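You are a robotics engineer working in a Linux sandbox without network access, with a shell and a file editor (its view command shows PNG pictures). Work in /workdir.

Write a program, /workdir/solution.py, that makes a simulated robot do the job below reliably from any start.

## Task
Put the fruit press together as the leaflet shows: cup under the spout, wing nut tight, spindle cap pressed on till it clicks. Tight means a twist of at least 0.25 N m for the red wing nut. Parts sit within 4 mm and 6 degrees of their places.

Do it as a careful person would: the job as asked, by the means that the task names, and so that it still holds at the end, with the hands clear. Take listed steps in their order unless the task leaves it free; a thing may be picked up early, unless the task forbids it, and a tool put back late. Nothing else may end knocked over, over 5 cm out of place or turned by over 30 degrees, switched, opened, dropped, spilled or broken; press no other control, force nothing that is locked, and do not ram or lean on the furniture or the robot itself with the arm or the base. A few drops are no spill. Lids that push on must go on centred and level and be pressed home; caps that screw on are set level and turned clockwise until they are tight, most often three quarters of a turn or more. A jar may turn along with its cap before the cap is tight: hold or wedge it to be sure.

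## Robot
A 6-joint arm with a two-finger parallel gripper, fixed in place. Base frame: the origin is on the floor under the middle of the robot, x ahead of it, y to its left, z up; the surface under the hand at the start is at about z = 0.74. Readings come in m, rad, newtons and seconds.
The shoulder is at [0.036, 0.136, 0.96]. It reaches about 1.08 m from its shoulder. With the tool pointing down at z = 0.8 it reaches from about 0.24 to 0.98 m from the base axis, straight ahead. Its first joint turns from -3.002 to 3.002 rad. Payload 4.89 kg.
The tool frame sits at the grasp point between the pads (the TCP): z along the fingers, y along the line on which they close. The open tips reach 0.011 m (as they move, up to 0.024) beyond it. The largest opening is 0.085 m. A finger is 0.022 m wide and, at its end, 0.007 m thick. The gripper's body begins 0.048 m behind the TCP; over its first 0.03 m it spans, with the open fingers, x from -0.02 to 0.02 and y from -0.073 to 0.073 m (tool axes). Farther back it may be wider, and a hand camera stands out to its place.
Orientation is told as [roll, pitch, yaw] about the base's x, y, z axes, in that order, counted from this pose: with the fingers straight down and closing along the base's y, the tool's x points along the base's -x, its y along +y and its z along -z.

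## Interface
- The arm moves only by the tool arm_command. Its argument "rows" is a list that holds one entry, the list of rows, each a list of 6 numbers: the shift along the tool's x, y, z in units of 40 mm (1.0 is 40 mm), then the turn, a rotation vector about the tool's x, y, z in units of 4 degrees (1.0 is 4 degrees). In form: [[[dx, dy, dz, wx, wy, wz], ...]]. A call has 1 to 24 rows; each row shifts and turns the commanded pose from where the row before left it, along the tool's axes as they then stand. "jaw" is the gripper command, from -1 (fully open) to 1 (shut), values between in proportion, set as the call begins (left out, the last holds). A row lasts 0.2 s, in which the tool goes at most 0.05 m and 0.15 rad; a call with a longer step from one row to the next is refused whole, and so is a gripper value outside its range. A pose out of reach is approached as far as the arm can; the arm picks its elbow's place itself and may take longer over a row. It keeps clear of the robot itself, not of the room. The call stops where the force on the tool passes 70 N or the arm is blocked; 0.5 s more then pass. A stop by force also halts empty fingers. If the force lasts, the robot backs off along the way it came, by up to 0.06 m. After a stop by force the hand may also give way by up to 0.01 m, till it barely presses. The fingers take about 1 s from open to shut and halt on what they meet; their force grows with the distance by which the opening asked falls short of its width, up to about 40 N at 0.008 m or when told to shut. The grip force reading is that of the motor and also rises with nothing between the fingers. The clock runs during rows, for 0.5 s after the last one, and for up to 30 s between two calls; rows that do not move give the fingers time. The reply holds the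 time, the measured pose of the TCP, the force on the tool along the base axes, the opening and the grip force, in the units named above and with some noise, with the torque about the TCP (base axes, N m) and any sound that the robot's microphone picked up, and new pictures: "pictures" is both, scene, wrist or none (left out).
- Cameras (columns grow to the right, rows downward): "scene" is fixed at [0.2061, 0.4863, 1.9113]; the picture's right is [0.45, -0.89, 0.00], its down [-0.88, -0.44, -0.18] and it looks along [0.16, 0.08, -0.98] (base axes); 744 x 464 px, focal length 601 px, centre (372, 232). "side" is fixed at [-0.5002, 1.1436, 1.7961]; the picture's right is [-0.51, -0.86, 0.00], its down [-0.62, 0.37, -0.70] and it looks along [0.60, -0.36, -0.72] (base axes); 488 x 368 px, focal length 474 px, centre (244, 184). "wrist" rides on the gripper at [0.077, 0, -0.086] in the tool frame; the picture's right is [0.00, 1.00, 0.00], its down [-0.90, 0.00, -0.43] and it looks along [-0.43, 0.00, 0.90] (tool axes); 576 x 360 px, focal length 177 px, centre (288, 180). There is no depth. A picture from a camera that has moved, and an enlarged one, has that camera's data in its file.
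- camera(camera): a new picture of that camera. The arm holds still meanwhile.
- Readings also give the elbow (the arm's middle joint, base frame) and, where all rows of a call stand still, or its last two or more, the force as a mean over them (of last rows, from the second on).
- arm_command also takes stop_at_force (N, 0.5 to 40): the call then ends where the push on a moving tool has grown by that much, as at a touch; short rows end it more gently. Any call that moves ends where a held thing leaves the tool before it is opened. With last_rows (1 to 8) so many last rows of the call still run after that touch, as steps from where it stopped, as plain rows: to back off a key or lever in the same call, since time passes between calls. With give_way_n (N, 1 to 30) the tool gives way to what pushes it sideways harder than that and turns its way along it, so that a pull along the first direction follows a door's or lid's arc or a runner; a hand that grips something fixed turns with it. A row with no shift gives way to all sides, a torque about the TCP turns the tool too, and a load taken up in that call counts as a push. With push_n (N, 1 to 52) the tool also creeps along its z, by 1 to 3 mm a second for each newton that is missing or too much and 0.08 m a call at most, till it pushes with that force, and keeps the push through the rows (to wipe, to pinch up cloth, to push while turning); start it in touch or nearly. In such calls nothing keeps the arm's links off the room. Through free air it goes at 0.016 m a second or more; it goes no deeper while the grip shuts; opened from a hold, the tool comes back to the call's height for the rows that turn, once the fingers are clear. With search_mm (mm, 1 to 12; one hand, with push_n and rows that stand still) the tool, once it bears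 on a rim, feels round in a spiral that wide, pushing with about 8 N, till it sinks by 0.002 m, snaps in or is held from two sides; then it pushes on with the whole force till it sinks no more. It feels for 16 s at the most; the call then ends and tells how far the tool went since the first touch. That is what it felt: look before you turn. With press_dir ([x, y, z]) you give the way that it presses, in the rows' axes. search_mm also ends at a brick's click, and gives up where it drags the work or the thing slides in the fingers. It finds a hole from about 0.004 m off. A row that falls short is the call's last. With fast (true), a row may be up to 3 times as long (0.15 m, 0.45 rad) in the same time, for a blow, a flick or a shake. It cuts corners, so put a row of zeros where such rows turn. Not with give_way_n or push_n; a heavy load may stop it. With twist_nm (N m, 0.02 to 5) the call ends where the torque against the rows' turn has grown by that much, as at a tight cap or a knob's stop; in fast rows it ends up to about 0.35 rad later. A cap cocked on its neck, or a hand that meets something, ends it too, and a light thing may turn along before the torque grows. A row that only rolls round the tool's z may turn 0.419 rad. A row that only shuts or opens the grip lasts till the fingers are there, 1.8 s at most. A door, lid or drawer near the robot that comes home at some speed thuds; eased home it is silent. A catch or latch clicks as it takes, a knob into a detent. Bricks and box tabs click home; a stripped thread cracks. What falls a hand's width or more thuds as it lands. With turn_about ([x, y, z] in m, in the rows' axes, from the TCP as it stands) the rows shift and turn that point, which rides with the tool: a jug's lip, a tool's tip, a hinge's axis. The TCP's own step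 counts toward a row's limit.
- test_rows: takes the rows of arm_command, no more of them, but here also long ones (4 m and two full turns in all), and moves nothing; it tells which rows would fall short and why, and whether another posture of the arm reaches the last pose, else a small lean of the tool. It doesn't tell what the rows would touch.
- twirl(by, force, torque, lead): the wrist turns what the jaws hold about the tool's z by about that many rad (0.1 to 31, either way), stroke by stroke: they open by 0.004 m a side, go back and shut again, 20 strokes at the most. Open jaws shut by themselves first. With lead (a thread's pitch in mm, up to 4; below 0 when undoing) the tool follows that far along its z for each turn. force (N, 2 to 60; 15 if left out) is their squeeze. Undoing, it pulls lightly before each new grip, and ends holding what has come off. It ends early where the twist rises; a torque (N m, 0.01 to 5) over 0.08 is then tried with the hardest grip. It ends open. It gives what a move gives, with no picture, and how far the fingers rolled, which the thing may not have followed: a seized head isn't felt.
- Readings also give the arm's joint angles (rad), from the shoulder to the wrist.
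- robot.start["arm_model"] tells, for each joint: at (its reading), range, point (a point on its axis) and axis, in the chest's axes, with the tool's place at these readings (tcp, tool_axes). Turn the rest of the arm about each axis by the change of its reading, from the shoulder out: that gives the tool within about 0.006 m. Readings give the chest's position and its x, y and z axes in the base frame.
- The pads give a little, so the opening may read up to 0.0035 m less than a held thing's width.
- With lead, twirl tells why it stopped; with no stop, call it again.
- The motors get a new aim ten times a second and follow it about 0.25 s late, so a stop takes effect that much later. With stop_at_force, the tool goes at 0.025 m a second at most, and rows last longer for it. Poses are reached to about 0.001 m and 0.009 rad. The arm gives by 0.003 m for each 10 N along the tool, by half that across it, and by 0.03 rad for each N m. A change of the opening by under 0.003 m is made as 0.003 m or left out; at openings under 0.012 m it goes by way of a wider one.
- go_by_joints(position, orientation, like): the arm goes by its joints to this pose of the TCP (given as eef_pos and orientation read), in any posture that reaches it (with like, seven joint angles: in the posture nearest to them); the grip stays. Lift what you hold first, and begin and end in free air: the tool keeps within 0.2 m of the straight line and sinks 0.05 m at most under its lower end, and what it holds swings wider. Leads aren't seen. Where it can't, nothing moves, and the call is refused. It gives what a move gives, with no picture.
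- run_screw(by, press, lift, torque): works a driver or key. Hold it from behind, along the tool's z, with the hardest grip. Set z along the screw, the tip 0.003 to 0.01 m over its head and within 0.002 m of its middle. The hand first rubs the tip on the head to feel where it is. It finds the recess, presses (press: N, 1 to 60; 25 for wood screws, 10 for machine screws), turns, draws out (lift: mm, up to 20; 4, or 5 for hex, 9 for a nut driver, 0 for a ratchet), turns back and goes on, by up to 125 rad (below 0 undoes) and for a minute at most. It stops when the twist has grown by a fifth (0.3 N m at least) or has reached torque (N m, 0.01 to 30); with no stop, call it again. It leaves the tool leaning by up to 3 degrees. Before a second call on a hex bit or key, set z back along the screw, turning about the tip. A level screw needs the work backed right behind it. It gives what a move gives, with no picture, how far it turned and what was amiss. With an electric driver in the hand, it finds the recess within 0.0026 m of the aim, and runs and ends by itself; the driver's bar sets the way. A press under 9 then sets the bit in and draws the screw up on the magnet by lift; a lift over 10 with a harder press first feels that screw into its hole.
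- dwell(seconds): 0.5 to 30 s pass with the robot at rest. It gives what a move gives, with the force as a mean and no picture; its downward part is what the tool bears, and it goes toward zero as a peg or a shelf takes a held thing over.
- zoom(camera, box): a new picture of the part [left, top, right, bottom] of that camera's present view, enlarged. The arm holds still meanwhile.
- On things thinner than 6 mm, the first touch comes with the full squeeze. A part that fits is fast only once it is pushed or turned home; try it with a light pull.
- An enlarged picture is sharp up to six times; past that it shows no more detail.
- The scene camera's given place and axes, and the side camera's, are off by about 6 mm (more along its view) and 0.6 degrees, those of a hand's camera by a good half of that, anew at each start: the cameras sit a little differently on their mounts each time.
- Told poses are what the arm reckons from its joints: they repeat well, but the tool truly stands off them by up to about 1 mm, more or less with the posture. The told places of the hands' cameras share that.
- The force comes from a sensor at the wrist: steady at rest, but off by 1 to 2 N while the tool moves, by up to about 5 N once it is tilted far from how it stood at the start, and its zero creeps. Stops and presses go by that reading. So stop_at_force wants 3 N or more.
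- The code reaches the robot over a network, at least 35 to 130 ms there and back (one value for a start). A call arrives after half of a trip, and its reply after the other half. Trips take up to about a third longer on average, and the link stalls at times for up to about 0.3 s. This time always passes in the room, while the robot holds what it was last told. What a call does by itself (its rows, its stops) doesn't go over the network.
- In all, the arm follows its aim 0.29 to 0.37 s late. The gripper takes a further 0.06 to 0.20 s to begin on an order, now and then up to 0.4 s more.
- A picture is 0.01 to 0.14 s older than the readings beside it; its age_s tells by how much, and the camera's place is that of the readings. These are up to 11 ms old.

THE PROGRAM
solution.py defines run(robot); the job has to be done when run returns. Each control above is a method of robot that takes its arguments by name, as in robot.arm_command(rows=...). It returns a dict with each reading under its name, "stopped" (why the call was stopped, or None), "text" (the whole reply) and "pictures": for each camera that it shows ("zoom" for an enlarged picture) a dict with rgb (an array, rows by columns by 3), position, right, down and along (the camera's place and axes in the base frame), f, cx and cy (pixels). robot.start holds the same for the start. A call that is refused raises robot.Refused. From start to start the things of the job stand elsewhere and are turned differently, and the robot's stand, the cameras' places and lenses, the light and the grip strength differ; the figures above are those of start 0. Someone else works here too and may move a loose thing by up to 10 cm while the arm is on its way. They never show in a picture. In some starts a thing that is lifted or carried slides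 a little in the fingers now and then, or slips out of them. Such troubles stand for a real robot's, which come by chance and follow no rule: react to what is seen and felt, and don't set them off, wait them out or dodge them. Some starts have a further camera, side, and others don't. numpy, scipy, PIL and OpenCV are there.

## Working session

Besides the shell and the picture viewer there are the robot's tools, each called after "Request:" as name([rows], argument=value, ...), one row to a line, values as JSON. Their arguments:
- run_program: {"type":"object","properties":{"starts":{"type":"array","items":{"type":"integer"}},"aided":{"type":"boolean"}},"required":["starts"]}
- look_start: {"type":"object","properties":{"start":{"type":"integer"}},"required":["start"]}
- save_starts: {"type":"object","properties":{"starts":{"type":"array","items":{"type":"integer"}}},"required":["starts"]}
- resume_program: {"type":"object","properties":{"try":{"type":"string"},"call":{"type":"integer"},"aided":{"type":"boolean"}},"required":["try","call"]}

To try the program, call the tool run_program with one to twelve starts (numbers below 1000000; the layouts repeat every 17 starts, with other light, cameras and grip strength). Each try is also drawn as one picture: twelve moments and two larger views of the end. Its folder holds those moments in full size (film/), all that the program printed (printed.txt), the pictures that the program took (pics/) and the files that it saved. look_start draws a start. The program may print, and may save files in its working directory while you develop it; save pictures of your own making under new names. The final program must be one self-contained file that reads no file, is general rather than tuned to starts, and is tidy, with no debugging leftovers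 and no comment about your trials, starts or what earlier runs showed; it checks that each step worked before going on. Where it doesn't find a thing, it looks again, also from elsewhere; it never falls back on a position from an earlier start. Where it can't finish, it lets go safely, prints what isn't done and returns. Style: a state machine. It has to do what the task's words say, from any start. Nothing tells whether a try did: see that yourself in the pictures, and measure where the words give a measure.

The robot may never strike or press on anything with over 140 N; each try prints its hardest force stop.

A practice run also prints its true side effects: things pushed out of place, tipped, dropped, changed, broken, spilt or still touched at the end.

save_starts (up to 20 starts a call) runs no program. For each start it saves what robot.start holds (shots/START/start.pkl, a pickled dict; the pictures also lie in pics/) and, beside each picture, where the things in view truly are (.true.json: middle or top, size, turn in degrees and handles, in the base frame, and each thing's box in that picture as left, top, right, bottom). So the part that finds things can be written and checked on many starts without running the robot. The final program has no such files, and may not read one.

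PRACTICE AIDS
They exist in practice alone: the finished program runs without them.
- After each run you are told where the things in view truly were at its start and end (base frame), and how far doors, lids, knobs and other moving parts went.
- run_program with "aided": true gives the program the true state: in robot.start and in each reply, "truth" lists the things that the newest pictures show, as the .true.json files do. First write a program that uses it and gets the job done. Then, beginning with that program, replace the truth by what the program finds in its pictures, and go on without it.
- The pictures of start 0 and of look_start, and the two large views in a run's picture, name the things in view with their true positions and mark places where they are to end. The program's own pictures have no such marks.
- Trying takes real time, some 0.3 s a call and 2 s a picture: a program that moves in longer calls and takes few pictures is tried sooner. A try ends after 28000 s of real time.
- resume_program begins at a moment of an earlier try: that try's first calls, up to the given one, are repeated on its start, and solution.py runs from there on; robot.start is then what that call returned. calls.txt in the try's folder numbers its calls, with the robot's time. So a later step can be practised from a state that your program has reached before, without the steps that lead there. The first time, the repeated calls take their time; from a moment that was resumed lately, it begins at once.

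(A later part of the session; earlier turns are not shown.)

```bash
cd /workdir; sed -n 1,380p src/70_job.py
```

```text
# ---------------------------------------------------------------- the job

GENTLY, FIRMLY = dict(stop_at_force=5), dict(stop_at_force=8)
YIELDING = dict(FIRMLY, give_way_n=1.5)


class Step(NamedTuple):
    """A step of the leaflet or, without a name, a move that prepares one."""
    name: str
    kind: Kind
    base: Kind                  # the part that this one is set on; None for the table
    place: np.ndarray           # its place on that one
    hover: float                # how high above that place it waits to be lined up
    short: float = 15           # how far short of it it may come to rest
    nudge: tuple = (0.9, 0)     # by how much it is shifted and turned where it catches
    aim: np.ndarray = 0 * X     # how far beside its place it is aimed
    slant: np.ndarray = 0 * X   # the slant of its way down
    feel: dict = GENTLY         # how the hand feels its way down
    pinch: Pinch = None         # a pinch that alone fits its place, but is too slight for a long way
    halt: np.ndarray = None     # where, from its place, it is then set down first to be taken by that pinch


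STEPS = [Step('cup', CUP, STAND, flat(124, 0, 16), 93, 4, (1.5, 0), aim=1.2 * X),
         Step('pan', PAN, STAND, flat(0, 0, 80), 142, 10, (0.9, 0.018), feel=YIELDING),
         Step('cage', CAGE, PAN, flat(0, 0, 4), 34, 5, (1.2, 0)),
         *[Step(f'stave {i + 1}', STAVE, CAGE, flat(0, 0, 0, i * np.pi / 5) @ flat(STAVE_CIRCLE, 0, 0, np.pi / 2),
                76, 7, (2, 0)) for i in range(10)],
         *[Step(f'board {i + 1}', BOARD, PAN, flat(0, 0, 4, i * np.pi), 96, -1.5, (0.9, 0.02), (0.9, 0, 4), -0.035 * X,
                pinch=BOARD_TOOTH, halt=flat(24, 0, 88)) for i in range(2)],
         *[Step(f'block {i + 1}', BLOCK, PAN, flat(0, y, 40), 100, 3.5, (1.2, 0.025)) for i, y in enumerate((20, -20))],
         Step('plate', PLATE, STAND, flat(0, 0, 158), 63, 6),
         Step('wing nut', NUT, STAND, flat(0, 0, 182.5), 39, 13.5, feel=YIELDING),
         Step('cap', CAP, STAND, flat(0, 0, 202.5), 20, 4.5, feel=FIRMLY)]

ROUND_SPINDLE = PAN, BOARD, BLOCK, PLATE, NUT, CAP
FREE_WAYS = {CUP: X + Y, BLOCK: X}      # the axes along which its seat leaves a part free to slide
INVENTORY = {STAND: 1, RACK: 1, LEAFLET: 1, PAN: 1, CAGE: 1, CUP: 1, PLATE: 1, NUT: 1, BOARD: 2, BLOCK: 2, CAP: 1,
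             STAVE: 10}
OVER_ALL = TABLE + SPINDLE_TOP + 18
OVER_LOOSE = TABLE + 105
EASY_REACH = 815.0
LEG = 38.0
LOSS_LAG = 70.0
IN_HOOP = 52.0
SLOT_PLAY = 0.5
STROKE_END = 2.7
TIGHT = 0.45


class GiveUp(Exception):
    """The job can't be finished."""


def reach_of(point):
    return np.linalg.norm((point - SHOULDER)[:2])


def threaded(part):
    """Whether the part is the nut, and on the spindle."""
    return part.kind is NUT and part.carrier is not None


def play_of(part):
    return THREADED if threaded(part) else SEATED if part.carrier else ON_TABLE


def nudges(step):
    """Small shifts and turns of a part that catches, the smallest first."""
    shift, turn = step.nudge
    ways = [(shift, 0, 0), (0, shift, 0), (0, -shift, 0), (-shift, 0, 0)] + ([(0, 0, turn), (0, 0, -turn)] if turn else [])
    return [flat(size * x, size * y, 0, size * yaw) for size in (1, 2) for x, y, yaw in ways]


def next_leg(step, part):
    """The step or, if it has a halt that the part hasn't come to yet, the move to there."""
    return step if step.halt is None or part.carrier else Step('', step.kind, step.base, step.place @ step.halt, 20, 6)


class Job:
    """A state machine: each state is a method that returns the next state, or None at the end."""

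    def __init__(self, robot):
        self.robot, self.arm, self.world = robot, Arm(robot), World()
        self.cameras = Cameras(robot, self.arm)
        self.mishaps = Interrupted, robot.Refused, ValueError, IndexError, cv2.error
        self.fitted, self.tries, self.calibrated = {}, Counter(), False
        self.step = self.part = self.hold = self.goal = self.load = self.lost_at = None
        scene = camera_pose(robot.start['pictures']['scene'])
        aim = scene[:3, 3] + scene[:3, 2] * (TABLE - scene[2, 3]) / scene[2, 2]
        self.bearing = np.arctan2(aim[1], aim[0])

    def run(self):
        state = self.survey
        while state:
            try:
                state = state()
            except self.mishaps:
                state = self.recover
            except GiveUp as reason:
                print(f'Giving up: {reason}.')
                state = self.abandon

    def count(self, what, most):
        self.tries[what] += 1
        if self.tries[what] > most:
            raise GiveUp(f'{what} too often')

    def seat(self, step=None):
        step = step or self.step
        return self.world.first(step.base).place @ step.place if step.base else step.place

    def goals(self, step):
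        """The places, all alike, at which a step aims its part."""
        turns = step.kind.turns or 12
        return [self.seat(step) @ pose(step.aim, 2 * np.pi * i / turns * Z) for i in range(turns)]

    def home(self):
        """The place at which the part is to end."""
        return self.seat() @ pose(turn=yaw_of(self.goal) * Z)

    def at_home(self):
        """Whether the part is seen at its place."""
        offset = inverse(self.home()) @ self.part.place
        if threaded(self.part):
            return np.linalg.norm(offset[:3, 3]) < 4 and tilt_of(offset) < 0.07
        if np.linalg.norm(offset[:3, 3] * FREE_WAYS.get(self.part.kind, 0)) > 2.1 + 0.3 * self.tries['slid the part']:
            return False
        return np.linalg.norm(offset[:3, 3]) < 5.5 and np.linalg.norm(turn_of(offset)) < 0.09

    def target(self, above, aside=np.eye(4)):
        """The tool pose that puts the held part so high above its goal."""
        place = self.seat() @ self.goal @ aside @ pose(above * self.step.slant)
        return shifted(place @ inverse(self.load.place), above * Z)

    def height(self):
        """How high the held part is above its goal."""
        return self.arm.measured[2, 3] - self.target(0)[2, 3]

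    def over(self, place, height=0.0):
        """The pose from which the hand looks at the part at that place: clear above it, and at least so high."""
        tool = place @ self.hold.tool
        lowest = hand_at(tool, self.hold.pinch.width).corners[:, 2].min()
        lift = max(self.part.at(place).corners[:, 2].max() + 25, height) - lowest
        return drawn_in(tool @ pose(lift / tool[2, 2] * Z))

    def over_spindle(self, tool):
        """The pose, moved to where the hand is clear of all things and its camera looks down the spindle."""
        tool = sighting_pose(tool, carry(self.world.first(STAND).place, SPINDLE_TOP * Z))
        return lifted_clear(tool, self.arm.opening, self.world.things, self.load)

    def look(self, things, margin, camera='wrist'):
        view = self.cameras.look(camera, about(things, margin))
        view.screens += [self.load.at(self.arm.tool @ self.load.place)] if self.load else []
        return view

    def lower(self, floor, aside):
        """Lowers the part till it bears on something, in legs, between which a picture sets the hand's drift right."""
        while True:
            level = self.height() - LEG
            last = level < floor + 24
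            if not self.arm.move(self.target(floor if last else level, aside), speed=9, **self.step.feel) or last:
                return self.height()
            self.cameras.look('wrist')

    def work_down(self, floor, enough):
        """Lowers the part and, where it catches before it is low enough, nudges it one way after the other.

        Tells the heights at which it has stopped since it last got on."""
        arm, aside, untried = self.arm, np.eye(4), nudges(self.step)
        self.count('lowered the part', 16)
        heights = [self.lower(floor, aside)]
        for _ in range(24):
            if heights[-1] <= enough or not untried:
                break
            trial = aside @ untried.pop(0)
            arm.follow([shifted(arm.tool, 5 * Z), self.target(heights[-1] + 5, trial)], speed=15)
            heights.append(self.lower(floor, trial))
            if heights[-1] < min(heights[:-1]) - 4:
                aside, untried, heights = trial, nudges(self.step), heights[-1:]
        return heights

    def draw(self, start, end, pinch):
        """Feels its way down to a fitted part, pinches it, takes it from one tool pose to another and lets go of it."""
        arm = self.arm
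        arm.open_to(pinch.opening)
        arm.travel(start @ pose(-43 * Z), self.world.things)
        self.cameras.look('wrist')
        arm.move(start @ pose(-24 * Z), speed=50)
        arm.move(start, **GENTLY)
        if gap(arm.tool, start)[0] < 6:
            arm.open_to(pinch.width - 8)
            arm.move(shifted(end, (arm.tool - start)[2, 3] * Z), speed=10, spin=0.1, stop_at_force=12)
            arm.open_to(pinch.opening)
        arm.move(start @ pose(-43 * Z), speed=50)

    def let_go(self, place):
        """Opens the fingers as far as there is room, notes the part at that place and rises clear of it."""
        arm, world, part, pinch = self.arm, self.world, self.part, self.hold.pinch
        openings = np.linspace(pinch.opening, pinch.width + LET_GO, 4)
        arm.open_to(next((opening for opening in openings if room(arm.tool, opening, world.things) > 3), openings[-1]))
        part.place, part.carrier, self.load = place, self.step.base and world.first(self.step.base), None
        world.things.append(part)
        if part.astray:
            arm.move(drawn_in(arm.tool @ pose(-45 * Z)), speed=40)
        arm.rise(max(self.over(place)[2, 3] - arm.tool[2, 3], 0), speed=50)

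    def park(self, side):
        """Takes the arm out of the fixed cameras' way."""
        spot = SHOULDER + 500 * heading(self.bearing + 0.9 * side)
        self.arm.travel(vantage(spot, TABLE + 330, 0, self.world.things), self.world.things, self.load)

    def sights(self):
        """One set of views of the table after the other, each view with its area, and the kinds to seek in them."""
        cameras, things = self.cameras, self.world.things
        centres = [760 * heading(self.bearing + side) + TABLE * Z for side in (-0.42, 0, 0.42)]
        parts = [kind for kind in INVENTORY if kind is not LEAFLET]
        for side, camera in itertools.product((-1, 1), ('scene', 'side')):
            if camera in cameras.whole:
                self.park(side)
                whole = cameras.look(camera)
                yield [(whole, (centres[1], 650))], [STAND, RACK]
                yield [(whole, (1070 * heading(self.bearing), 330))], [LEAFLET]
                yield [(cameras.look(camera, [centre + 370 * heading(a) for a in range(6)]), (centre, 340))
                       for centre in centres], parts
        for roll, centre in itertools.product((0, 2.5), centres):
            self.arm.travel(vantage(centre, TABLE + 400, roll, things), things)
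            yield [(cameras.look('wrist'), (centre, 340))], parts

    def seek(self, thing):
        """Looks from other places for a thing that wasn't where it was thought to be. Tells if it is found."""
        world = self.world
        for roll in -1.5, 1.5:
            self.arm.travel(vantage(thing.middle, TABLE + 400, roll, world.things), world.things, self.load)
            if world.find(thing, self.look([thing], 200), 1.5 * MOVED):
                return True
        self.park(-1)
        return world.find(thing, self.look([thing], 200, 'scene'), 1.5 * MOVED)

    def plan(self, step, part, others):
        """The hold and the goal with which the part gets from where it is to the step's place, if there are any."""
        pinches = [step.pinch] if step.pinch else part.pinches
        if threaded(part):
            turn = flat(0, 0, 0, yaw_of(inverse(self.seat(step)) @ part.place))
            return best_hold(part, pinches, [self.seat(step) @ turn], 25, others, [0])
        return best_hold(part, pinches, self.goals(step), step.hover, others)

    def adopt(self, step, part):
        """Takes up a step with that part, if some hold suits both ends of the part's way."""
        plan = self.plan(step, part, self.world.without(part))
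        if plan:
            self.step, self.part, (self.hold, goal) = step, part, plan
            self.goal = inverse(self.seat()) @ goal
        return bool(plan)

    def asides(self, part, rest, avoid=()):
        """Moves that set a part aside so that it rests thus, the nearest first. A stave stands only in the rack."""
        world = self.world
        if part.kind is STAVE and tilt_of(rest) < 0.1:
            return (Step('', STAVE, RACK, slot, 32, 7, (2, 0)) for slot in world.free_slots())
        spots = [SHOULDER + r * heading(self.bearing + a) for r in range(520, 840, 40) for a in np.arange(-0.9, 0.9, 0.06)]
        spots.sort(key=lambda spot: np.linalg.norm((spot - part.middle)[:2]))
        eighths = [0, 1, -1, 2, -2, 3, -3, 4] if part.kind.turns or part.tipped else [0]
        yaws = yaw_of(part.place) + np.pi / 4 * np.array(eighths)
        return (Step('', part.kind, None, place, 20)
                for margin in (35, 12) for place in world.clearings(part, rest, spots, yaws, margin, avoid))

    def adopt_detour(self, part, step=None, avoid=()):
        """Takes up setting a part upright at a handy place, one from which it can be fitted if a step is named."""
        others = self.world.without(part)
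        avoid = [*avoid, Thing(BUILT_UP, self.world.first(STAND).place)]
        moves = self.asides(part, part.kind.rightings[part.lie], avoid)
        for move in itertools.islice(moves, 120 if takeable(part, others) else 0):
            there = part.at(self.seat(move))
            if tilt_of(there.place) > 0.1:
                there = part.at(flat(*there.middle[:2], 0, yaw_of(there.place)) @ part.kind.rests[0])
            if (self.plan(move, part, others) and takeable(there, others + avoid, [0])
                    and (not step or self.plan(next_leg(step, there), there, others))):
                return self.adopt(move, part)
        return False

    def adopt_turning(self, part):
        """Takes up laying a part that has tipped over where, and the way round in which, the hand can right it."""
        others, rest, righting = self.world.without(part), part.kind.rests[part.lie], part.kind.rightings[part.lie]
        for move in itertools.islice(self.asides(part, rest), 400 if part.tipped and takeable(part, others) else 0):
            there = part.at(move.place)
            if (takeable(there, others, LEANS[-1:]) and self.plan(move, part, others)
                    and any(self.plan(then, there, others) for then in itertools.islice(self.asides(there, righting), 16))):
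                return self.adopt(move, part)
        return False

    def adopt_stand_shift(self, way=None):
        """Takes up dragging the stand that way, else within easy reach, or first setting aside what lies in its path."""
        world, stand = self.world, self.world.first(STAND)
        way = SHOULDER - stand.place[:3, 3] if way is None else way
        distance = max(44, reach_of(stand.place[:3, 3]) - EASY_REACH + 12)
        moves = [distance * heading(np.arctan2(way[1], way[0]) + a) for a in (0, 0.3, -0.3, 0.6, -0.6)]
        spots = [stand.middle + move for move in moves]
        for place in world.clearings(stand, STAND.rests[0], spots, [yaw_of(stand.place)], 10):
            if self.adopt(Step('', STAND, None, place, 25), stand):
                return True
        for there in (stand.at(shifted(stand.place, move)) for move in moves):
            blockers = [thing for thing in world.without(stand) if thing.apart(there, 11) <= 10]
            if all(t.kind.pinches for t in blockers) and any(self.adopt_detour(t, avoid=[there]) for t in blockers):
                return True
        return False

    def adopt_forethought(self):
        """Takes up moving a part that the hand could no longer take with the press built up beside it."""
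        world, stand = self.world, self.world.first(STAND)
        lasting = [thing for thing in world.things if not thing.kind.pinches] + [stand, Thing(BUILT_UP, stand.place)]
        late = [part for kind in ROUND_SPINDLE[1:] + (CAGE,) for part in world.all_of(kind)]
        return any(self.adopt_detour(part) or self.adopt_clearance(part) for part in late if not takeable(part, lasting))

    def adopt_clearance(self, part):
        """Takes up moving a loose thing that keeps the hand from a part."""
        def adopt_move(thing):
            if thing.kind is STAND:
                return self.adopt_stand_shift(thing.middle - part.middle)
            return self.adopt_detour(thing, avoid=[part.at(part.place)])

        world = self.world
        loose = [thing for thing in world.without(part)
                 if thing.kind.pinches and not (thing.carrier or world.riders(thing))]
        near = sorted((thing for thing in loose if thing.apart(part, 90) < 90), key=lambda thing: thing.apart(part, 90))
        return not takeable(part, world.without(part)) and any(
            takeable(part, world.without(part, thing)) and adopt_move(thing) for thing in near)

    # The states.

    def survey(self):
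        """Finds the things that aren't known."""
        def missing():
            return [kind for kind, count in INVENTORY.items() if len(world.all_of(kind)) < count]

        world, known = self.world, list(self.world.things)
        self.count('searched the table', 3)
        for sights, kinds in self.sights():
            for kind in kinds:
                if kind in missing() and (kind is not STAVE or world.all_of(RACK)):
                    world.spot(kind, kind.rests if self.calibrated else kind.rests[:1], sights, INVENTORY[kind])
            if not missing():
                break
        if not world.all_of(STAND):
            raise GiveUp('the stand is nowhere to be seen')
        if not self.calibrated:
            return self.calibrate
        self.part = next((thing for thing in world.without(*known) if thing.kind.rests[1:] and not thing.carrier), None)
        return self.inspect if self.part else self.choose

    def calibrate(self):
        """Looks at the stand from four sides to learn how the wrist camera truly sits on the hand."""
        world, cameras, stand = self.world, self.cameras, self.world.first(STAND)
        surveyed, views = stand.place, []
        self.arm.open_to(FULL_OPENING)
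        for roll, height in itertools.cycle(((-2.3, 360), (-0.8, 270), (0.8, 360), (2.3, 270))):
            self.count('looked at the stand', 14)
            self.arm.travel(vantage(stand.middle, TABLE + height, roll, world.things), world.things)
            before, view = stand.place, self.look([stand], 50)
            world.locate(stand, view, 15, MOVED)
            views = views + [view] if gap(before, stand.place)[0] < 20 else [view]
            if len(views) == 4:
                break
        fit([stand], views, world.things, ON_TABLE, (8, 6, 4))
        for _ in range(3):
            move = fit([stand], views, world.things, ON_TABLE, (6, 5, 4, 3, 2, 1.5, 1, 0.8), CAMERA_PLAY)
            cameras.corrections['wrist'] = cameras.corrections['wrist'] @ move
        if min(likeness(view, stand, world.things) for view in views) < LIKELY:
            cameras.corrections['wrist'] = np.eye(4)
            return self.calibrate
        offset = (stand.place - surveyed)[:3, 3]
        if np.linalg.norm(offset) < 25:
            cameras.corrections['scene'] = pose(offset @ camera_pose(cameras.whole['scene'])[:3, :3])
            for thing in world.without(stand):
                thing.place = shifted(thing.place, offset)
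        self.calibrated = True
        return self.choose

    def choose(self):
        """Takes up the leaflet's next step, or first what it takes to make that step possible."""
        world, stand = self.world, self.world.first(STAND)
```

```bash
cd /workdir; sed -n 380,742p src/70_job.py
```

```text
        world, stand = self.world, self.world.first(STAND)
        pending = [step for step in STEPS if step.name not in self.fitted]
        if not pending:
            return self.finish
        if any(self.adopt_detour(thing) or self.adopt_turning(thing) for thing in world.things if thing.astray):
            return self.approach
        if not self.fitted and self.tries['went for the part'] < 8:
            far = reach_of(stand.place[:3, 3]) > EASY_REACH
            if far and self.adopt_stand_shift() or self.adopt_forethought():
                return self.approach

        step = max((step for step in pending if step.kind is pending[0].kind), key=lambda s: reach_of(self.seat(s)[:3, 3]))
        free = [thing for thing in world.all_of(step.kind) if thing not in self.fitted.values()]
        free.sort(key=lambda thing: (thing is not self.part, reach_of(thing.middle)))
        if not free:
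            return self.survey
        if (any(self.adopt(next_leg(step, part), part) for part in free)
                or any(self.adopt_detour(part, step) for part in free)
                or any(self.adopt_clearance(part) for part in free)
                or not self.fitted and self.adopt_stand_shift()):
            return self.approach
        if free[0].carrier or self.tries['looked for the part'] > 2:
            raise GiveUp(f'the {step.kind.name} lies where the hand can\'t take it')
        self.part = free[0]
        return self.inspect

    def approach(self):
        """From above all things, makes sure of the part and of what stands round it."""
        world, part = self.world, self.part
        self.count('went for the part', 14)
        self.arm.open_to(self.hold.pinch.opening)
        self.arm.travel(self.over(part.place, OVER_ALL), world.things)
        expected, base = part.place, part.bottom
        if base.kind is STAND and part.carrier:
            return self.aim
        view = self.look([base], 130)
        if not world.confirm(base, view):
            if not self.seek(base):
                world.refute(base)
            return self.choose if world.all_of(STAND) else self.survey
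        world.watch(view, base)
        distance, angle = gap(expected, part.place)
        cramped = awkwardness(part.place @ self.hold.tool, self.hold.pinch.opening, 25, world.without(part)) == np.inf
        return self.choose if distance > 25 or angle > 0.15 or cramped else self.aim

    def aim(self):
        """Feels its way down to close above the part, and measures its place."""
        arm, part, expected = self.arm, self.part, self.part.place
        part.snags.append(expected @ self.hold.tool)
        arm.move(self.over(expected, OVER_LOOSE))
        if not arm.move(self.over(expected), stop_at_force=6):
            arm.move(self.over(expected, OVER_ALL), speed=80)
            return self.retrieve
        if not self.world.locate(part, self.look([part], 25), 4, play=play_of(part)):
            return self.retrieve if part.carrier or len(part.snags) > 1 else self.approach
        return self.grasp if gap(expected, part.place)[1] < 0.15 else self.choose

    def grasp(self):
        arm, part, pinch = self.arm, self.part, self.hold.pinch
        self.count('gripped the part', 40)
        tool, over = part.place @ self.hold.tool, self.over(part.place)
        way = [between(tool, over, left / gap(over, tool)[0]) for left in (22, 6, 4.5, 3, 1.5, 0)]
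        arm.move(way[0], speed=80)
        arm.follow(way[1:], stop_at_force=4)
        if gap(arm.tool, tool)[0] > 3.5 or not arm.pinch(pinch.width, part.kind.squeeze):
            arm.open_to(pinch.opening)
            arm.move(over, speed=80)
            return self.approach if part.carrier or part.kind is STAND else self.inspect
        part.snags.clear()
        self.world.take(part)
        self.load = part.at(inverse(arm.tool) @ part.place)
        if threaded(part):
            return self.screw
        over_seat = part.carrier and np.linalg.norm((arm.tool - self.target(0))[:2, 3]) < 40
        if part.kind is STAND or over_seat and part.kind in FREE_WAYS and self.height() < 3:
            return self.drag
        if over_seat:
            arm.rise(max(self.step.hover - self.height(), 10), speed=40)
            return self.align
        arm.rise(25, speed=40)
        return self.carry

    def drag(self):
        """Takes some of a part's weight and slides it home: the heavy stand, or a part that is on its seat."""
        self.count('slid the part', 6)
        eased = shifted(self.arm.tool, (6 if self.part.kind is STAND else 0.7) * Z)
        slide = (self.home() - self.arm.tool @ self.load.place)[:3, 3] * (X + Y)
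        self.arm.follow([eased, shifted(eased, slide)], speed=25, stop_at_force=35 if self.part.kind is STAND else 12)
        return self.release

    def carry(self):
        """Takes the part to above its goal, and makes sure of what stands there before it goes lower."""
        arm, world, step, expected = self.arm, self.world, self.step, self.seat()
        self.count('carried the part', 12)
        base = step.base and world.first(step.base).bottom
        above = self.target(max(step.hover, OVER_ALL - expected[2, 3] - 10))
        if base and step.kind in ROUND_SPINDLE:
            above = self.over_spindle(above)
        arm.travel(above, world.things, self.load)
        if not base:
            clearing = self.part.at(expected)
            world.watch(self.look([clearing], 130), clearing)
        elif not (step.kind in ROUND_SPINDLE and world.centre(self.look([base], 0))):
            if not (world.confirm(base, self.look([base], 110)) or self.seek(base)):
                raise GiveUp(f'the {base.kind.name} is nowhere to be seen')
            if gap(expected, self.seat())[0] > 1:
                return self.carry
        if gap(arm.tool, self.target(step.hover))[0] > 4:
            arm.travel(self.target(step.hover), world.things, self.load)
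        return self.align

    def align(self):
        """Sees the part in the hand and its seat in one picture, and lines the two up, averaging over later pictures."""
        arm, world, step = self.arm, self.world, self.step
        for trust in 1, 1, 0.5, 0.4, 0.3:
            view = self.look([self.load.at(arm.tool @ self.load.place), self.part.at(self.seat())], 40)
            view.screens.pop()
            mark, held = in_hand(view, self.part.at(arm.tool @ inverse(self.hold.tool)), arm.tool, arm.opening)
            if mark > LIKELY:
                self.load.place = between(self.load.place, inverse(arm.tool) @ held.place, trust)
            view.screens.append(held)
            if step.base and step.kind not in ROUND_SPINDLE:
                world.locate(world.first(step.base), view, 0, play=SEATED)
            distance, angle = gap(arm.tool, self.target(step.hover))
            arm.move(self.target(step.hover), speed=50, spin=0.3)
            if not step.base or distance < 4 and angle < 0.05:
                break
        return self.shove if step.kind is BOARD and step.name else self.insert

    def shove(self):
        """The cage may stand off centre. So a board stops within the upper hoop and shoves it till there is room."""
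        if self.work_down(IN_HOOP, IN_HOOP + 4)[-1] > IN_HOOP + 4:
            return self.withdraw
        self.cameras.look('wrist')
        for angle in 1.26, -1.26, 0:
            self.arm.move(self.target(IN_HOOP, pose(1.5 * heading(angle) - IN_HOOP * self.step.slant)), speed=5, **GENTLY)
        self.arm.move(self.target(IN_HOOP), speed=9)
        return self.insert

    def insert(self):
        """Lowers the part to its seat. If it stops at one height try after try, it has slid in the fingers and is there."""
        step = self.step
        self.arm.sounds = ''
        heights = self.work_down(-12, step.short)
        bottomed = np.ptp(heights) < 2 and heights[-1] < step.short + 6 and self.tries['withdrew the part'] > 1
        if heights[-1] > step.short and not bottomed:
            return self.withdraw
        return {'cup': self.drag, 'wing nut': self.regrip}.get(step.name, self.release)

    def withdraw(self):
        """Takes a part that won't go in back up the way it came."""
        self.count('withdrew the part', 8)
        self.arm.follow([shifted(self.arm.tool, 5 * Z), self.target(self.height() + 5)], speed=15)
        self.arm.move(self.target(self.step.hover + 20), speed=40)
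        return self.carry

    def screw(self):
        """Turns the nut clockwise as far as the wrist goes, following it down. If it jams on its way, undoes it."""
        arm, roll = self.arm, posture(self.arm.tool).roll
        self.count('turned the nut', 30)
        free = arm.twist(STROKE_END - roll, 0.8, push_n=5, twist_nm=0.15)
        if not free and self.height() > 3:
            arm.twist(max(-2, -STROKE_END - posture(arm.tool).roll), 0.8)
        elif not free and posture(arm.tool).roll < STROKE_END - 1:
            return self.tighten
        return self.regrip

    def regrip(self):
        """Lets go of the nut on the spindle and turns the wrist back above its wings."""
        self.let_go(self.arm.tool @ self.load.place)
        if not self.adopt(self.step, self.part):
            return self.choose
        self.arm.travel(self.over(self.part.place), self.world.things)
        return self.aim

    def tighten(self):
        """Turns on slowly till the twist is firm. The pads may slip round the hub till they bear on the wings."""
        arm = self.arm
        for _ in range(2):
            arm.twist(0.58, 0.125, twist_nm=max(TIGHT - arm.torque[2], 0.05))
            if arm.strained:
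                self.let_go(arm.tool @ self.load.place)
                return self.check
        return self.regrip

    def press(self):
        """With the shut fingertips, presses on the cap harder and harder till it clicks."""
        arm, cap = self.arm, self.part
        self.count('pressed the cap', 3)
        height = np.ptp(cap.corners[:, 2]) + fingertip(0)
        top = frame(cap.place[:3, 3] + height * Z, unit(arm.tool[:3, 1] * (1, 1, 0)), -Z)
        arm.move(shifted(top, 25 * Z), speed=80)
        if not self.world.locate(cap, self.look([cap], 25), 3, play=SEATED):
            return self.retrieve
        arm.open_to(0)
        arm.move(shifted(top, -5 * Z), speed=12, stop_at_force=3.5)
        arm.push_till_click((15, 25, 35, 45, 52))
        arm.rise(20, speed=40)
        arm.open_to(self.hold.pinch.opening)
        return self.check if arm.clicked else self.press

    def release(self):
        """Lets go of the part at its place. The nut isn't done before it is tight, nor the cap before it has clicked."""
        self.let_go(self.home())
        if self.step.name == 'wing nut':
            return self.retrieve
        return self.press if self.step.name == 'cap' and not self.arm.clicked else self.check

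    def check(self):
        """Sees if the part sits at its place."""
        world, step, part = self.world, self.step, self.part
        if not step.name:
            stands = tilt_of(part.place) < 0.1 and world.locate(part, self.look([part], 60), 8, 40)
            return self.choose if stands else self.retrieve
        if part.kind is BOARD:
            self.arm.travel(self.over_spindle(self.arm.tool), world.things)
        height = 0 if part.kind is STAVE else 14
        mark, seen = let_down(self.look([part], 25), part, world.without(part), play_of(part), height)
        part.place = seen.place
        if mark > 0.8 * LIKELY and self.at_home():
            return self.tick_off
        if mark > LIKELY and part.kind is BOARD and tilt_of(part.place) > 0.08:
            return self.level
        return self.grasp if part.kind in FREE_WAYS and mark > LIKELY else self.retrieve

    def tick_off(self):
        """Notes the step as done. Where a part's seat leaves it little play, that tells its place better than a picture."""
        if self.part.kind not in (CAGE, NUT):
            self.part.place = self.home()
        self.fitted[self.step.name] = self.part
        self.tries.clear()
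        last = all(step.name in self.fitted for step in STEPS if step.kind is self.part.kind)
        return self.square if last and self.part.kind in (STAVE, BOARD) else self.choose

    def square(self):
        """Staves and boards nudge the loose cage as they go in. The stave farthest off is drawn home, cage and all."""
        world, stand, cage = self.world, self.world.first(STAND), self.world.first(CAGE)
        self.tries['squared the cage'] += 1
        self.arm.travel(self.over_spindle(vantage(stand.middle, TABLE + 270, 0, world.things)), world.things)
        if not world.centre(self.look([stand], 0)) or self.tries['squared the cage'] > 4:
            return self.choose
        seats = self.goals(next(step for step in STEPS if step.kind is CAGE))
        homeward = min(seats, key=lambda seat: gap(seat, cage.place)[1]) @ inverse(cage.place)
        ways = {stave: (carry(homeward, stave.middle) - stave.middle) * (X + Y) for stave in world.riders(cage)}
        stave = max(ways, key=lambda stave: np.linalg.norm(ways[stave]))
        plan = best_hold(stave, stave.pinches[:1], [stave.place], 45, world.without(stave))
        if not plan or np.linalg.norm(ways[stave]) < 1.8:
            return self.choose
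        tool = stave.place @ plan[0].tool
        self.draw(tool, shifted(tool, ways[stave] + SLOT_PLAY * unit(ways[stave])), plan[0].pinch)
        world.put(cage, shifted(cage.place, ways[stave] / 2))
        return self.square

    def level(self):
        """A board that has dropped into the basket may lie propped. Swung a little about its tooth, it falls flat."""
        part, home, hold = self.part, self.home(), self.hold
        self.count('levelled the board', 5)
        offset = inverse(home) @ part.place
        _, side, up = carry(offset, hold.pinch.tip) - hold.pinch.tip
        lean = np.clip(turn_of(offset)[1], -0.05, 0.05) * Y
        start = home @ turned(pose((3, side, up)), lean, hold.pinch.tip + up * Z) @ hold.tool
        end = home @ turned(pose((3, 0, up + 2)), -lean, hold.pinch.tip + up * Z) @ hold.tool
        self.draw(start, end, hold.pinch)
        part.place = home
        return self.check

    def retrieve(self):
        """Looks for a part that has gone astray where it last sat and, if it was over its seat, at and above that."""
        arm, world, part, step, home = self.arm, self.world, self.part, self.step, self.home()
        fell = part.at(part.place if self.lost_at is None else self.lost_at)
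        over_seat = bool(step.name) and np.linalg.norm((fell.place - home)[:2, 3]) < 40
        others = world.without(part)
        world.things[:] = others + [part]
        self.count('lost the part', 12)
        for roll in (0, 2, -2) if over_seat or part.carrier else ():
            arm.travel(vantage(fell.middle, max(OVER_ALL, fell.middle[2] + 140), roll, world.things), world.things)
            view = self.look([part, fell], 130)
            last = let_down(view, part, others, play_of(part), 3)
            caught = let_down(view, part.at(home), others, play_of(part), step.hover) if over_seat else last
            mark, seen = likeliest([last, caught])
            if mark > 1.3 * LIKELY:
                part.place, self.lost_at = seen.place, None
                if seen is not last.thing:
                    part.carrier = world.first(step.base)
                if not (over_seat and part.carrier) or part.kind is NUT or np.linalg.norm((part.place - home)[:2, 3]) > 15:
                    return self.choose
                if self.at_home() and part.kind not in FREE_WAYS:
                    return self.press if part.kind is CAP and not arm.clicked else self.tick_off
                if part.kind is BOARD and tilt_of(part.place) > 0.08:
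                    return self.level
                pinch = carry(inverse(home) @ part.place, self.hold.pinch.tip) - self.hold.pinch.tip
                part.place = shifted(home, pinch[2] * Z)
                arm.open_to(self.hold.pinch.opening)
                arm.travel(self.over(part.place), others)
                return self.check if part.kind in FREE_WAYS and pinch[2] < 3 else self.grasp
        return self.inspect

    def inspect(self):
        """Looks from several sides, first from afar, at a part that fell or couldn't be taken, to learn how it lies."""
        world, part = self.world, self.part
        self.count('looked for the part', 12)
        spot = part.middle
        if self.lost_at is not None:
            way = (part.at(self.lost_at).middle - spot) * (X + Y)
            spot = spot + way * max(0.5, 1 - LOSS_LAG / np.linalg.norm(way + Z))
        others, self.lost_at = world.without(part), None
        for radius, height, rolls in (200, 280, (0, 2.2, -2.2)), (part.shape.radius + 30, 150, (-2.2, -0.4, 1.5)):
            spot, views = np.r_[spot[:2], TABLE], []
            for roll in rolls:
                self.arm.travel(vantage(spot, TABLE + height, roll, others), others)
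                views.append(self.cameras.look('wrist', [spot + radius * heading(a) for a in range(6)]))
            mark, seen = fallen(views, part, others, (spot, radius))
            if mark < LIKELY:
                break
            spot = seen.middle
        if mark < 1.3 * LIKELY:
            world.refute(part)
            return self.survey
        part.place, part.carrier, world.things = seen.place, None, others + [part]
        for view in views:
            world.watch(view, part)
        return self.choose

    def recover(self):
        """After a knock or the loss of a part, gets clear and takes stock."""
        arm = self.arm
        self.count('was interrupted', 8)
        if self.load and self.part.kind is STAND:
            return self.release
        if self.load and not arm.holding:
            if np.linalg.norm((arm.tool - self.target(0))[:2, 3]) < 8:
                return self.release
            self.lost_at, self.load = arm.tool @ self.load.place, None
        if self.load and threaded(self.part):
            return self.regrip
        arm.rise(max(TABLE + 300 - arm.tool[2, 3], 0), speed=80)
        if self.lost_at is not None:
            return self.retrieve
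        return self.carry if self.load else self.choose if self.calibrated else self.survey

    def abandon(self):
        """Sets down what is in the hand where it came from, unless it stands firm already, and lets go."""
        arm = self.arm
        if self.load and arm.holding:
            with contextlib.suppress(*self.mishaps):
                if not (threaded(self.part) or self.part.kind is STAND):
                    origin = self.part.place @ inverse(self.load.place)
                    arm.rise(max(TABLE + 300 - arm.tool[2, 3], 0), speed=60)
                    arm.travel(shifted(origin, 30 * Z), self.world.things, self.load)
                    arm.move(shifted(origin, -10 * Z), speed=9, stop_at_force=5)
                self.let_go(arm.tool @ self.load.place)
        return self.finish

    def finish(self):
        """Takes the hand clear of the press and tells what isn't done."""
        with contextlib.suppress(*self.mishaps):
            self.park(-1)
        undone = [step.name for step in STEPS if step.name not in self.fitted]
        print(f'Not fitted: {", ".join(undone)}.' if undone else 'The press is put together.')


def run(robot):
    Job(robot).run()
```

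```bash
cd /workdir; cat src/50_planning.py src/60_arm.py src/65_world.py
```

```text
# ---------------------------------------------------------------- planning

# How the hand holds a part: the tool's pose in the part's frame, the pinch, and how far the tool leans.
Hold = namedtuple('Hold', 'tool pinch pitch')
LET_GO = 3.5
LEANS = np.radians([0, 15, 30, 45])


def hand_at(tool, opening):
    return Thing(hand_shape(round(opening)), tool)


def room(tool, opening, things, load=None, within=25):
    """The least room that the hand, the arm and a held thing (placed in the tool's frame) have among the things."""
    joints = posture(tool).joints
    links = [np.linspace(a, b + 15 * unit(b - a), 14) for a, b in zip(joints, joints[1:])]
    limbs = (np.vstack(links[:2]), WRIST_RADIUS), (np.vstack(links[2:]), FOREARM_RADIUS)
    moving = [hand_at(tool, opening)] + ([load.at(tool @ load.place)] if load else [])
    least = min([axis[:, 2].min() - radius for axis, radius in limbs]
                + [part.corners[:, 2].min() for part in moving]) - TABLE
    for thing in things:
        least = min([least] + [thing.distance(axis, within + radius) - radius for axis, radius in limbs]
                    + [part.apart(thing, within) for part in moving])
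    return least


def holds(thing, pinches, lean):
    """The holds that lean so far on the thing."""
    for pinch, pitch, flip in itertools.product(pinches, {-lean, lean}, (1, -1)):
        down = carry(pose(turn=pitch * pinch.across), pinch.down)
        corner = max(10 * np.cos(pitch) + 8.5 * abs(np.sin(pitch)), 7.5 * np.cos(pitch) + 11 * abs(np.sin(pitch)))
        pad_middle = pinch.tip - corner * pinch.down
        tool = frame(pad_middle - (fingertip(pinch.width) - 10) * down, flip * pinch.across, down)
        if not thing.tipped or hand_at(thing.place @ tool, pinch.width + 2).apart(thing, 1) > -0.5:
            yield Hold(tool, pinch, pitch)


def awkwardness(tool, opening, lift, things, tightest=0.3):
    """What it costs to put the hand there and to lift it so high; infinite if it has less room than the tightest."""
    if not (reachable(tool) and reachable(shifted(tool, lift * Z))):
        return np.inf
    free, arm = np.inf, posture(tool)
    for up in np.arange(0, lift, 20):
        free = min(free, room(shifted(tool, up * Z), opening, things, within=15))
        if free < tightest:
            return np.inf
    return 6 / (max(free, 0) + 1) + max(0, arm.stretch - 760) / 40 + 0.2 * abs(arm.roll)


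def takeable(thing, things, leans=LEANS):
    return any(awkwardness(thing.place @ hold.tool, hold.pinch.opening, 25, things) < np.inf
               for lean in leans for hold in holds(thing, thing.pinches, lean))


def best_hold(thing, pinches, goals, hover, things, leans=LEANS):
    """The least awkward hold that serves both where the thing lies and at one of the goals, with that goal."""
    options = []
    for lean in leans:
        costs = {}
        for hold in holds(thing, pinches, lean):
            tool = thing.place @ hold.tool
            snags = sum(distance < 40 and angle < 0.5 for distance, angle in (gap(tool, snag) for snag in thing.snags))
            cost = 6 * abs(hold.pitch) + 2.5 * snags + awkwardness(tool, hold.pinch.opening, 25, things)
            for goal in goals if cost < np.inf else ():
                key = tuple(np.round(goal @ hold.tool, 2).ravel())
                if key not in costs:
                    costs[key] = awkwardness(goal @ hold.tool, hold.pinch.width + LET_GO, hover, things, -1.2)
                options.append((cost + costs[key], hold, goal))
        cost, hold, goal = min(options, key=lambda option: option[0], default=(np.inf, None, None))
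        if cost < 6 * lean + 4.5:
            break
    return (hold, goal) if cost < np.inf else None


def swing(start, end):
    """Poses along an arc round the shoulder that turn the wrist the way round in which its range allows."""
    first, last = posture(start), posture(end)
    sweep = wrap(last.swing - first.swing)
    twist = first.roll - last.roll
    unswung = turned(turned(end, -twist * Z, end[:3, 3]), -sweep * Z, SHOULDER)
    count = int(max(gap(start, end)[0] / 40, (abs(sweep + twist) + gap(start, unswung)[1]) / 0.14)) + 1
    way = [(between(start, unswung, i / count), i / count) for i in range(count + 1)]
    return [drawn_in(turned(turned(T, share * twist * Z, T[:3, 3]), share * sweep * Z, SHOULDER)) for T, share in way]


def route(start, end, opening, things, load=None):
    """The lowest level way from above one pose to above another that passes clear of the things."""
    lowest = max(start[2, 3], end[2, 3])
    for height in np.arange(lowest, TABLE + 460, 25):
        way = swing(*(shifted(T, (height - T[2, 3]) * Z) for T in (start, end)))
        margins = np.minimum(18, 6 + np.array([min(gap(T, way[0])[0], gap(T, way[-1])[0]) for T in way]) / 4)
        if all(room(T, opening, things, load, 20) > margin for T, margin in zip(way, margins)):
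            return way
    return swing(*(shifted(T, (max(lowest, TABLE + 460) - T[2, 3]) * Z) for T in (start, end)))


def lifted_clear(tool, opening, things, load=None):
    """The pose, drawn within reach and lifted till it is clear of the things."""
    while room(drawn_in(tool), opening, things, load) < 20 and tool[2, 3] < TABLE + 460:
        tool = shifted(tool, 20 * Z)
    return drawn_in(tool)


def vantage(point, height, roll, things):
    """A clear tool pose over a point, at least so high, with the wrist at about that roll."""
    level = frame((*point[:2], height), np.cross(Z, heading(np.arctan2(point[1], point[0]))), -Z)
    return lifted_clear(turned(level, (posture(level).roll - roll) * Z, level[:3, 3]), FULL_OPENING, things)


def sighting_pose(tool, point):
    """The pose, shifted sideways till the camera sees the point along the fingers, and so past what they hold."""
    away = point - carry(tool, CAMERA_MOUNT[:3, 3])
    return shifted(tool, away - tool[:3, 2] * away[2] / tool[2, 2])
# ---------------------------------------------------------------- the robot

STILL = [0.0] * 6
ROW_SECONDS = 0.2
GIVE_PER_NEWTON = 0.55


class Interrupted(Exception):
    """A move didn't get to its end, or a held part was lost."""


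class Arm:
    """Moves the tool by poses. `tool` is where it was last sent, set right by each picture of the wrist camera."""

    def __init__(self, robot):
        self.robot, self.pinched_to, self.sounds = robot, None, ''
        self.note(robot.start)
        self.tool = self.measured

    def note(self, reply):
        self.reply = reply
        axes = Rotation.from_euler('xyz', reply['orientation']) * Rotation.from_rotvec(np.pi * Y)
        self.measured = pose(1000 * np.array(reply['eef_pos']), axes.as_rotvec())
        self.opening = 1000 * reply['grip_width']
        self.force, self.torque = np.array(reply['force']), np.array(reply['wrist_torque'])
        self.sounds += str(reply.get('heard', ''))

    @property
    def holding(self):
        return self.pinched_to is not None and self.opening > self.pinched_to + 1.8

    @property
    def clicked(self):
        return any(word in self.sounds for word in ('snap', 'click'))

    @property
    def strained(self):
        """Whether the last move ended because the twist had grown as much as was asked."""
        return 'torque' in (self.reply['stopped'] or '')

    def send(self, rows, **options):
        held = self.holding
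        self.note(self.robot.arm_command(rows=[rows], **options))
        if held and not self.holding:
            self.tool = self.measured
            raise Interrupted('the part has left the fingers')

    def follow(self, way, speed=220, spin=1.6, **options):
        """Goes through the poses at a speed in mm/s and rad/s. A move that feels its way tells if it got there."""
        steps = [self.tool]
        for target in way:
            start = steps[-1]
            distance, angle = gap(start, target)
            rolls = distance < 0.1 and start[:3, 2] @ target[:3, 2] > 0.999999
            turn = ROW_SECONDS * min(spin, 2.0 if rolls or options.get('fast') else 0.72)
            count = int(np.ceil(max(distance / (speed * ROW_SECONDS), angle / turn) - 1e-4))
            steps += [between(start, target, (i + 1) / count) for i in range(count)]
        for first in range(0, len(steps) - 1, 23):
            part = steps[first:first + 24]
            moves = [inverse(a) @ b for a, b in zip(part, part[1:])]
            self.send([[*map(float, T[:3, 3] / 40), *map(float, turn_of(T) / np.radians(4))] for T in moves] + [STILL],
                      **options)
            distance, angle = gap(self.measured, part[-1])
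            if self.reply['stopped'] or distance > 8 or angle > 0.06:
                self.tool = self.measured
                if options.keys() & {'stop_at_force', 'twist_nm'}:
                    return False
                raise Interrupted(self.reply['stopped'] or 'the arm fell short')
            self.tool = part[-1]
        return True

    def move(self, target, **options):
        return self.follow([target], **options)

    def rise(self, height, **options):
        """Straight up, and in toward the robot where the arm is too short for that."""
        count = int(height / 40) + 1
        self.follow([drawn_in(shifted(self.tool, height * (i + 1) / count * Z)) for i in range(count)], **options)

    def travel(self, target, things, load=None):
        """Up, across and down to the target, or as near to it as the arm reaches."""
        way = route(self.tool, target, self.opening, things, load)
        ups = np.arange(0, way[0][2, 3] - self.tool[2, 3], 40)
        downs = np.arange(0, way[0][2, 3] - target[2, 3], 40)[::-1]
        self.follow([drawn_in(shifted(self.tool, up * Z)) for up in ups[1:]] + way
                    + [drawn_in(shifted(target, up * Z)) for up in downs])

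    def twist(self, angle, spin, **options):
        """Rolls the tool clockwise, and tells if it got that far."""
        count = min(int(abs(angle) / (spin * ROW_SECONDS)) + 1, 24)
        self.send([[0, 0, 0, 0, 0, float(angle / count / np.radians(4))]] * count, **options)
        self.tool = shifted(self.tool, (self.measured - self.tool)[2, 3] * Z)
        self.tool = self.tool @ flat(0, 0, 0, yaw_of(inverse(self.tool) @ self.measured))
        return not self.reply['stopped']

    def push_till_click(self, forces):
        """Presses downward with one force after the other till something clicks, and eases off again."""
        for force in forces:
            self.send([STILL] * 6, push_n=force)
            if self.clicked:
                break
        self.send([[0, 0, -(GIVE_PER_NEWTON * force + 5) / 200, 0, 0, 0]] * 5 + [STILL])
        self.tool = self.measured

    def open_to(self, opening):
        self.pinched_to = None
        self.send([STILL], jaw=float(np.interp(opening, (0, 7.6, 20.8, 42.8, FULL_OPENING), (1, 0.8, 0.5, 0, -1))))

    def pinch(self, width, squeeze):
        """Shuts the fingers on a thing, and tells if it is as wide as it should be."""
        self.open_to(width - squeeze)
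        self.pinched_to = max(width - squeeze, 0)
        return self.holding and abs(self.opening - width) < 4


class Cameras:
    def __init__(self, robot, arm):
        self.robot, self.arm = robot, arm
        self.whole = robot.start['pictures']
        self.corrections = {name: np.eye(4) for name in self.whole}
        self.greys = {name: grey_of(picture) for name, picture in self.whole.items()}

    def look(self, name, points=None):
        """A new view from that camera, enlarged to frame the points if there are any."""
        if points is None:
            picture = self.robot.camera(camera=name)['pictures'][name]
        else:
            whole = View(self.whole[name], self.corrections[name], 0)
            if name == 'wrist':
                whole.place = self.arm.tool @ CAMERA_MOUNT @ self.corrections[name]
            pixels = whole.project(points).clip(0, whole.size)
            size = whole.size * np.clip((np.ptp(pixels, axis=0) / whole.size).max(), 0.3, 1)
            corner = np.clip((pixels.min(0) + pixels.max(0) - size) / 2, 0, whole.size - size)
            picture = self.robot.zoom(camera=name, box=[int(v) for v in (*corner, *(corner + size))])['pictures']['zoom']
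        if name == 'wrist':
            self.arm.tool = camera_pose(picture) @ inverse(CAMERA_MOUNT)
        return View(picture, self.corrections[name], self.greys[name], [hand_at(self.arm.tool, self.arm.opening)])


def about(things, margin):
    """Points that frame the things with a margin."""
    corners = np.vstack([thing.corners[::max(1, len(thing.corners) // 100)] for thing in things])
    return np.vstack([corners + margin * heading(a) for a in np.arange(4) * np.pi / 2])
# ---------------------------------------------------------------- what is known of the table

MOVED = 125.0
SLACK = 6.0


class World:
    """The things that have been found, with their places."""

    def __init__(self):
        self.things, self.footprints, self.mirages = [], [], []

    def all_of(self, kind):
        return [thing for thing in self.things if thing.kind is kind]

    def first(self, kind):
        return self.all_of(kind)[0]

    def without(self, *things):
        return [thing for thing in self.things if thing not in things]

    def riders(self, base):
        return [rider for thing in self.things if thing.carrier is base for rider in [thing] + self.riders(thing)]

    def cages_on(self, base):
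        return [rider for rider in self.riders(base) if rider.kind is CAGE]

    def put(self, base, place):
        """Notes a new place for a thing and for all that rides on it."""
        move = place @ inverse(base.place)
        for thing in [base] + self.riders(base):
            thing.place = move @ thing.place

    def take(self, thing):
        self.things = self.without(thing, *self.riders(thing))

    def refute(self, thing):
        """Strikes out a thing that isn't where it was thought to be."""
        self.take(thing)
        self.mirages.append(thing)

    def spot(self, kind, rests, sights, count):
        """Adds the likeliest things of a kind that the views, each with its area, show, till there are so many."""
        def coincide(a, b):
            return np.linalg.norm(a.middle - b.middle) < 15

        slots = RACK_SLOTS if kind is RACK else []
        models = [joined(Thing(kind.shape, rest, kind), [Thing(STAVE.shape, rest @ slot) for slot in slots])
                  for rest in rests]
        found = [seen for model in models for view, area in sights for seen in detect(view, model, self.things, area)]
        found.sort(key=lambda seen: sum(m.kind is kind and coincide(m, seen.thing) for m in self.mirages) - seen.mark)
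        for mark, thing in found:
            free = all(thing.apart(other, 1) > -3 and not coincide(thing, other) for other in self.things)
            if free and mark > LIKELY and len(self.all_of(kind)) < count:
                thing = Thing(kind.shape, thing.place, kind)
                self.things += [thing] + [Thing(STAVE.shape, thing.place @ slot, STAVE, thing) for slot in slots]
                self.footprints += list(thing.corners[:, :2])

    def sight(self, thing, view, span, radius=0, play=ON_TABLE):
        """The likeliest sighting of a thing within a span of its place and, with a radius, farther off.

        Its own staves count as part of it. Other riders may sit a little off, so they only hide it."""
        riders = self.riders(thing)
        loose = [rider for rider in riders if rider.kind is not STAVE or rider.carrier is not thing]
        own, others = joined(thing, riders, loose), self.without(thing, *riders)
        near = [refined(view, own.at(own.place @ start), others, play, span) for start in play.starts]
        far = detect(view, joined(thing, riders), others, (own.middle, radius), 4) if radius else []
        far = [seen for seen in far if all(thing.at(seen.thing.place).apart(other, 1) > -3 for other in others)]
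        if loose:
            far = [refined(view, own.at(seen.place), others, play, 3)
                   for _, seen in far if gap(seen.place, thing.place)[0] > 15]
        return likeliest(near + far)

    def locate(self, thing, view, span, radius=0, play=ON_TABLE):
        """Sets right the place of a thing and its riders, and tells if the view shows it."""
        mark, seen = self.sight(thing, view, span, radius, play)
        if mark > LIKELY:
            self.put(thing, seen.place)
        return mark > LIKELY

    def find(self, thing, view, radius):
        """Finds a thing in a wide view, at its place or moved. The stand's place is known better than such a view tells."""
        mark, seen = self.sight(thing, view, 12)
        if mark < SURE:
            mark, seen = self.sight(thing, view, 12, radius)
        unmoved = thing.kind is STAND and np.linalg.norm(thing.at(seen.place).corners - thing.corners, axis=1).max() < SLACK
        if mark > LIKELY and not unmoved:
            self.put(thing, seen.place)
        return mark > LIKELY

    def confirm(self, thing, view):
        """Makes sure of a thing in passing. A cage hides the stand that bears it, and so has to vouch for it."""
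        cages = self.cages_on(thing)
        return self.sight(cages[0], view, 3, play=SEATED).mark > LIKELY if cages else self.find(thing, view, MOVED)

    def centre(self, view):
        """Sets the stand right by the end of its spindle, if that is about where it should be, and the cage on it."""
        def sighting(offset):
            end = Thing(SPINDLE_END, shifted(stand.place, offset))
            settle(end, view, riders, UPRIGHT, 1.5)
            fit([end], [view], riders, UPRIGHT, (1, 0.7, 0.5, 0.5))
            return Sighting(Outline(view, end, riders).support(), end)

        stand = self.first(STAND)
        riders = self.riders(stand)
        mark, end = likeliest([sighting(0 * X)] + [sighting(2 * heading(i * np.pi / 3)) for i in range(6)])
        if mark < 0.56:
            return False
        self.put(stand, shifted(stand.place, end.middle - carry(stand.place, SPINDLE_END.middle)))
        for cage in self.cages_on(stand):
            self.locate(cage, view, 4, play=SEATED)
        return True

    def watch(self, view, centre):
        """Checks the things round another one, and finds those again that have been moved, also from out of view."""
        for thing in self.without(centre):
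            if thing.carrier or thing.kind is LEAFLET or thing.apart(centre, 150) >= 150:
                continue
            if view.unhidden(thing.corners, self.without(thing, *self.riders(thing))).mean() > 0.6:
                self.confirm(thing, view)
            elif not self.cages_on(thing):
                mark, seen = self.sight(thing, view, 12, MOVED)
                if mark > 1.3 * LIKELY and gap(seen.place, thing.place)[0] > 15:
                    self.put(thing, seen.place)

    def clearings(self, thing, rest, spots, yaws, margin, avoid=()):
        """Places for a thing that rests so, with its middle over one of the spots, on the table and clear of all else."""
        table = cv2.convexHull(np.float32(self.footprints))
        for spot, yaw in itertools.product(spots, yaws):
            there = thing.at(flat(*spot[:2], 0, yaw) @ rest)
            if (all(cv2.pointPolygonTest(table, corner[:2], True) > -5 for corner in there.corners[::5])
                    and all(there.apart(other, margin + 1) > margin for other in [*self.without(thing), *avoid])):
                yield there.place

    def free_slots(self):
        """The places in the rack where no stave stands."""
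        return [slot for rack in self.all_of(RACK) for slot in RACK_SLOTS
                if all(gap(rack.place @ slot, stave.place)[0] > 15 for stave in self.all_of(STAVE))]
```

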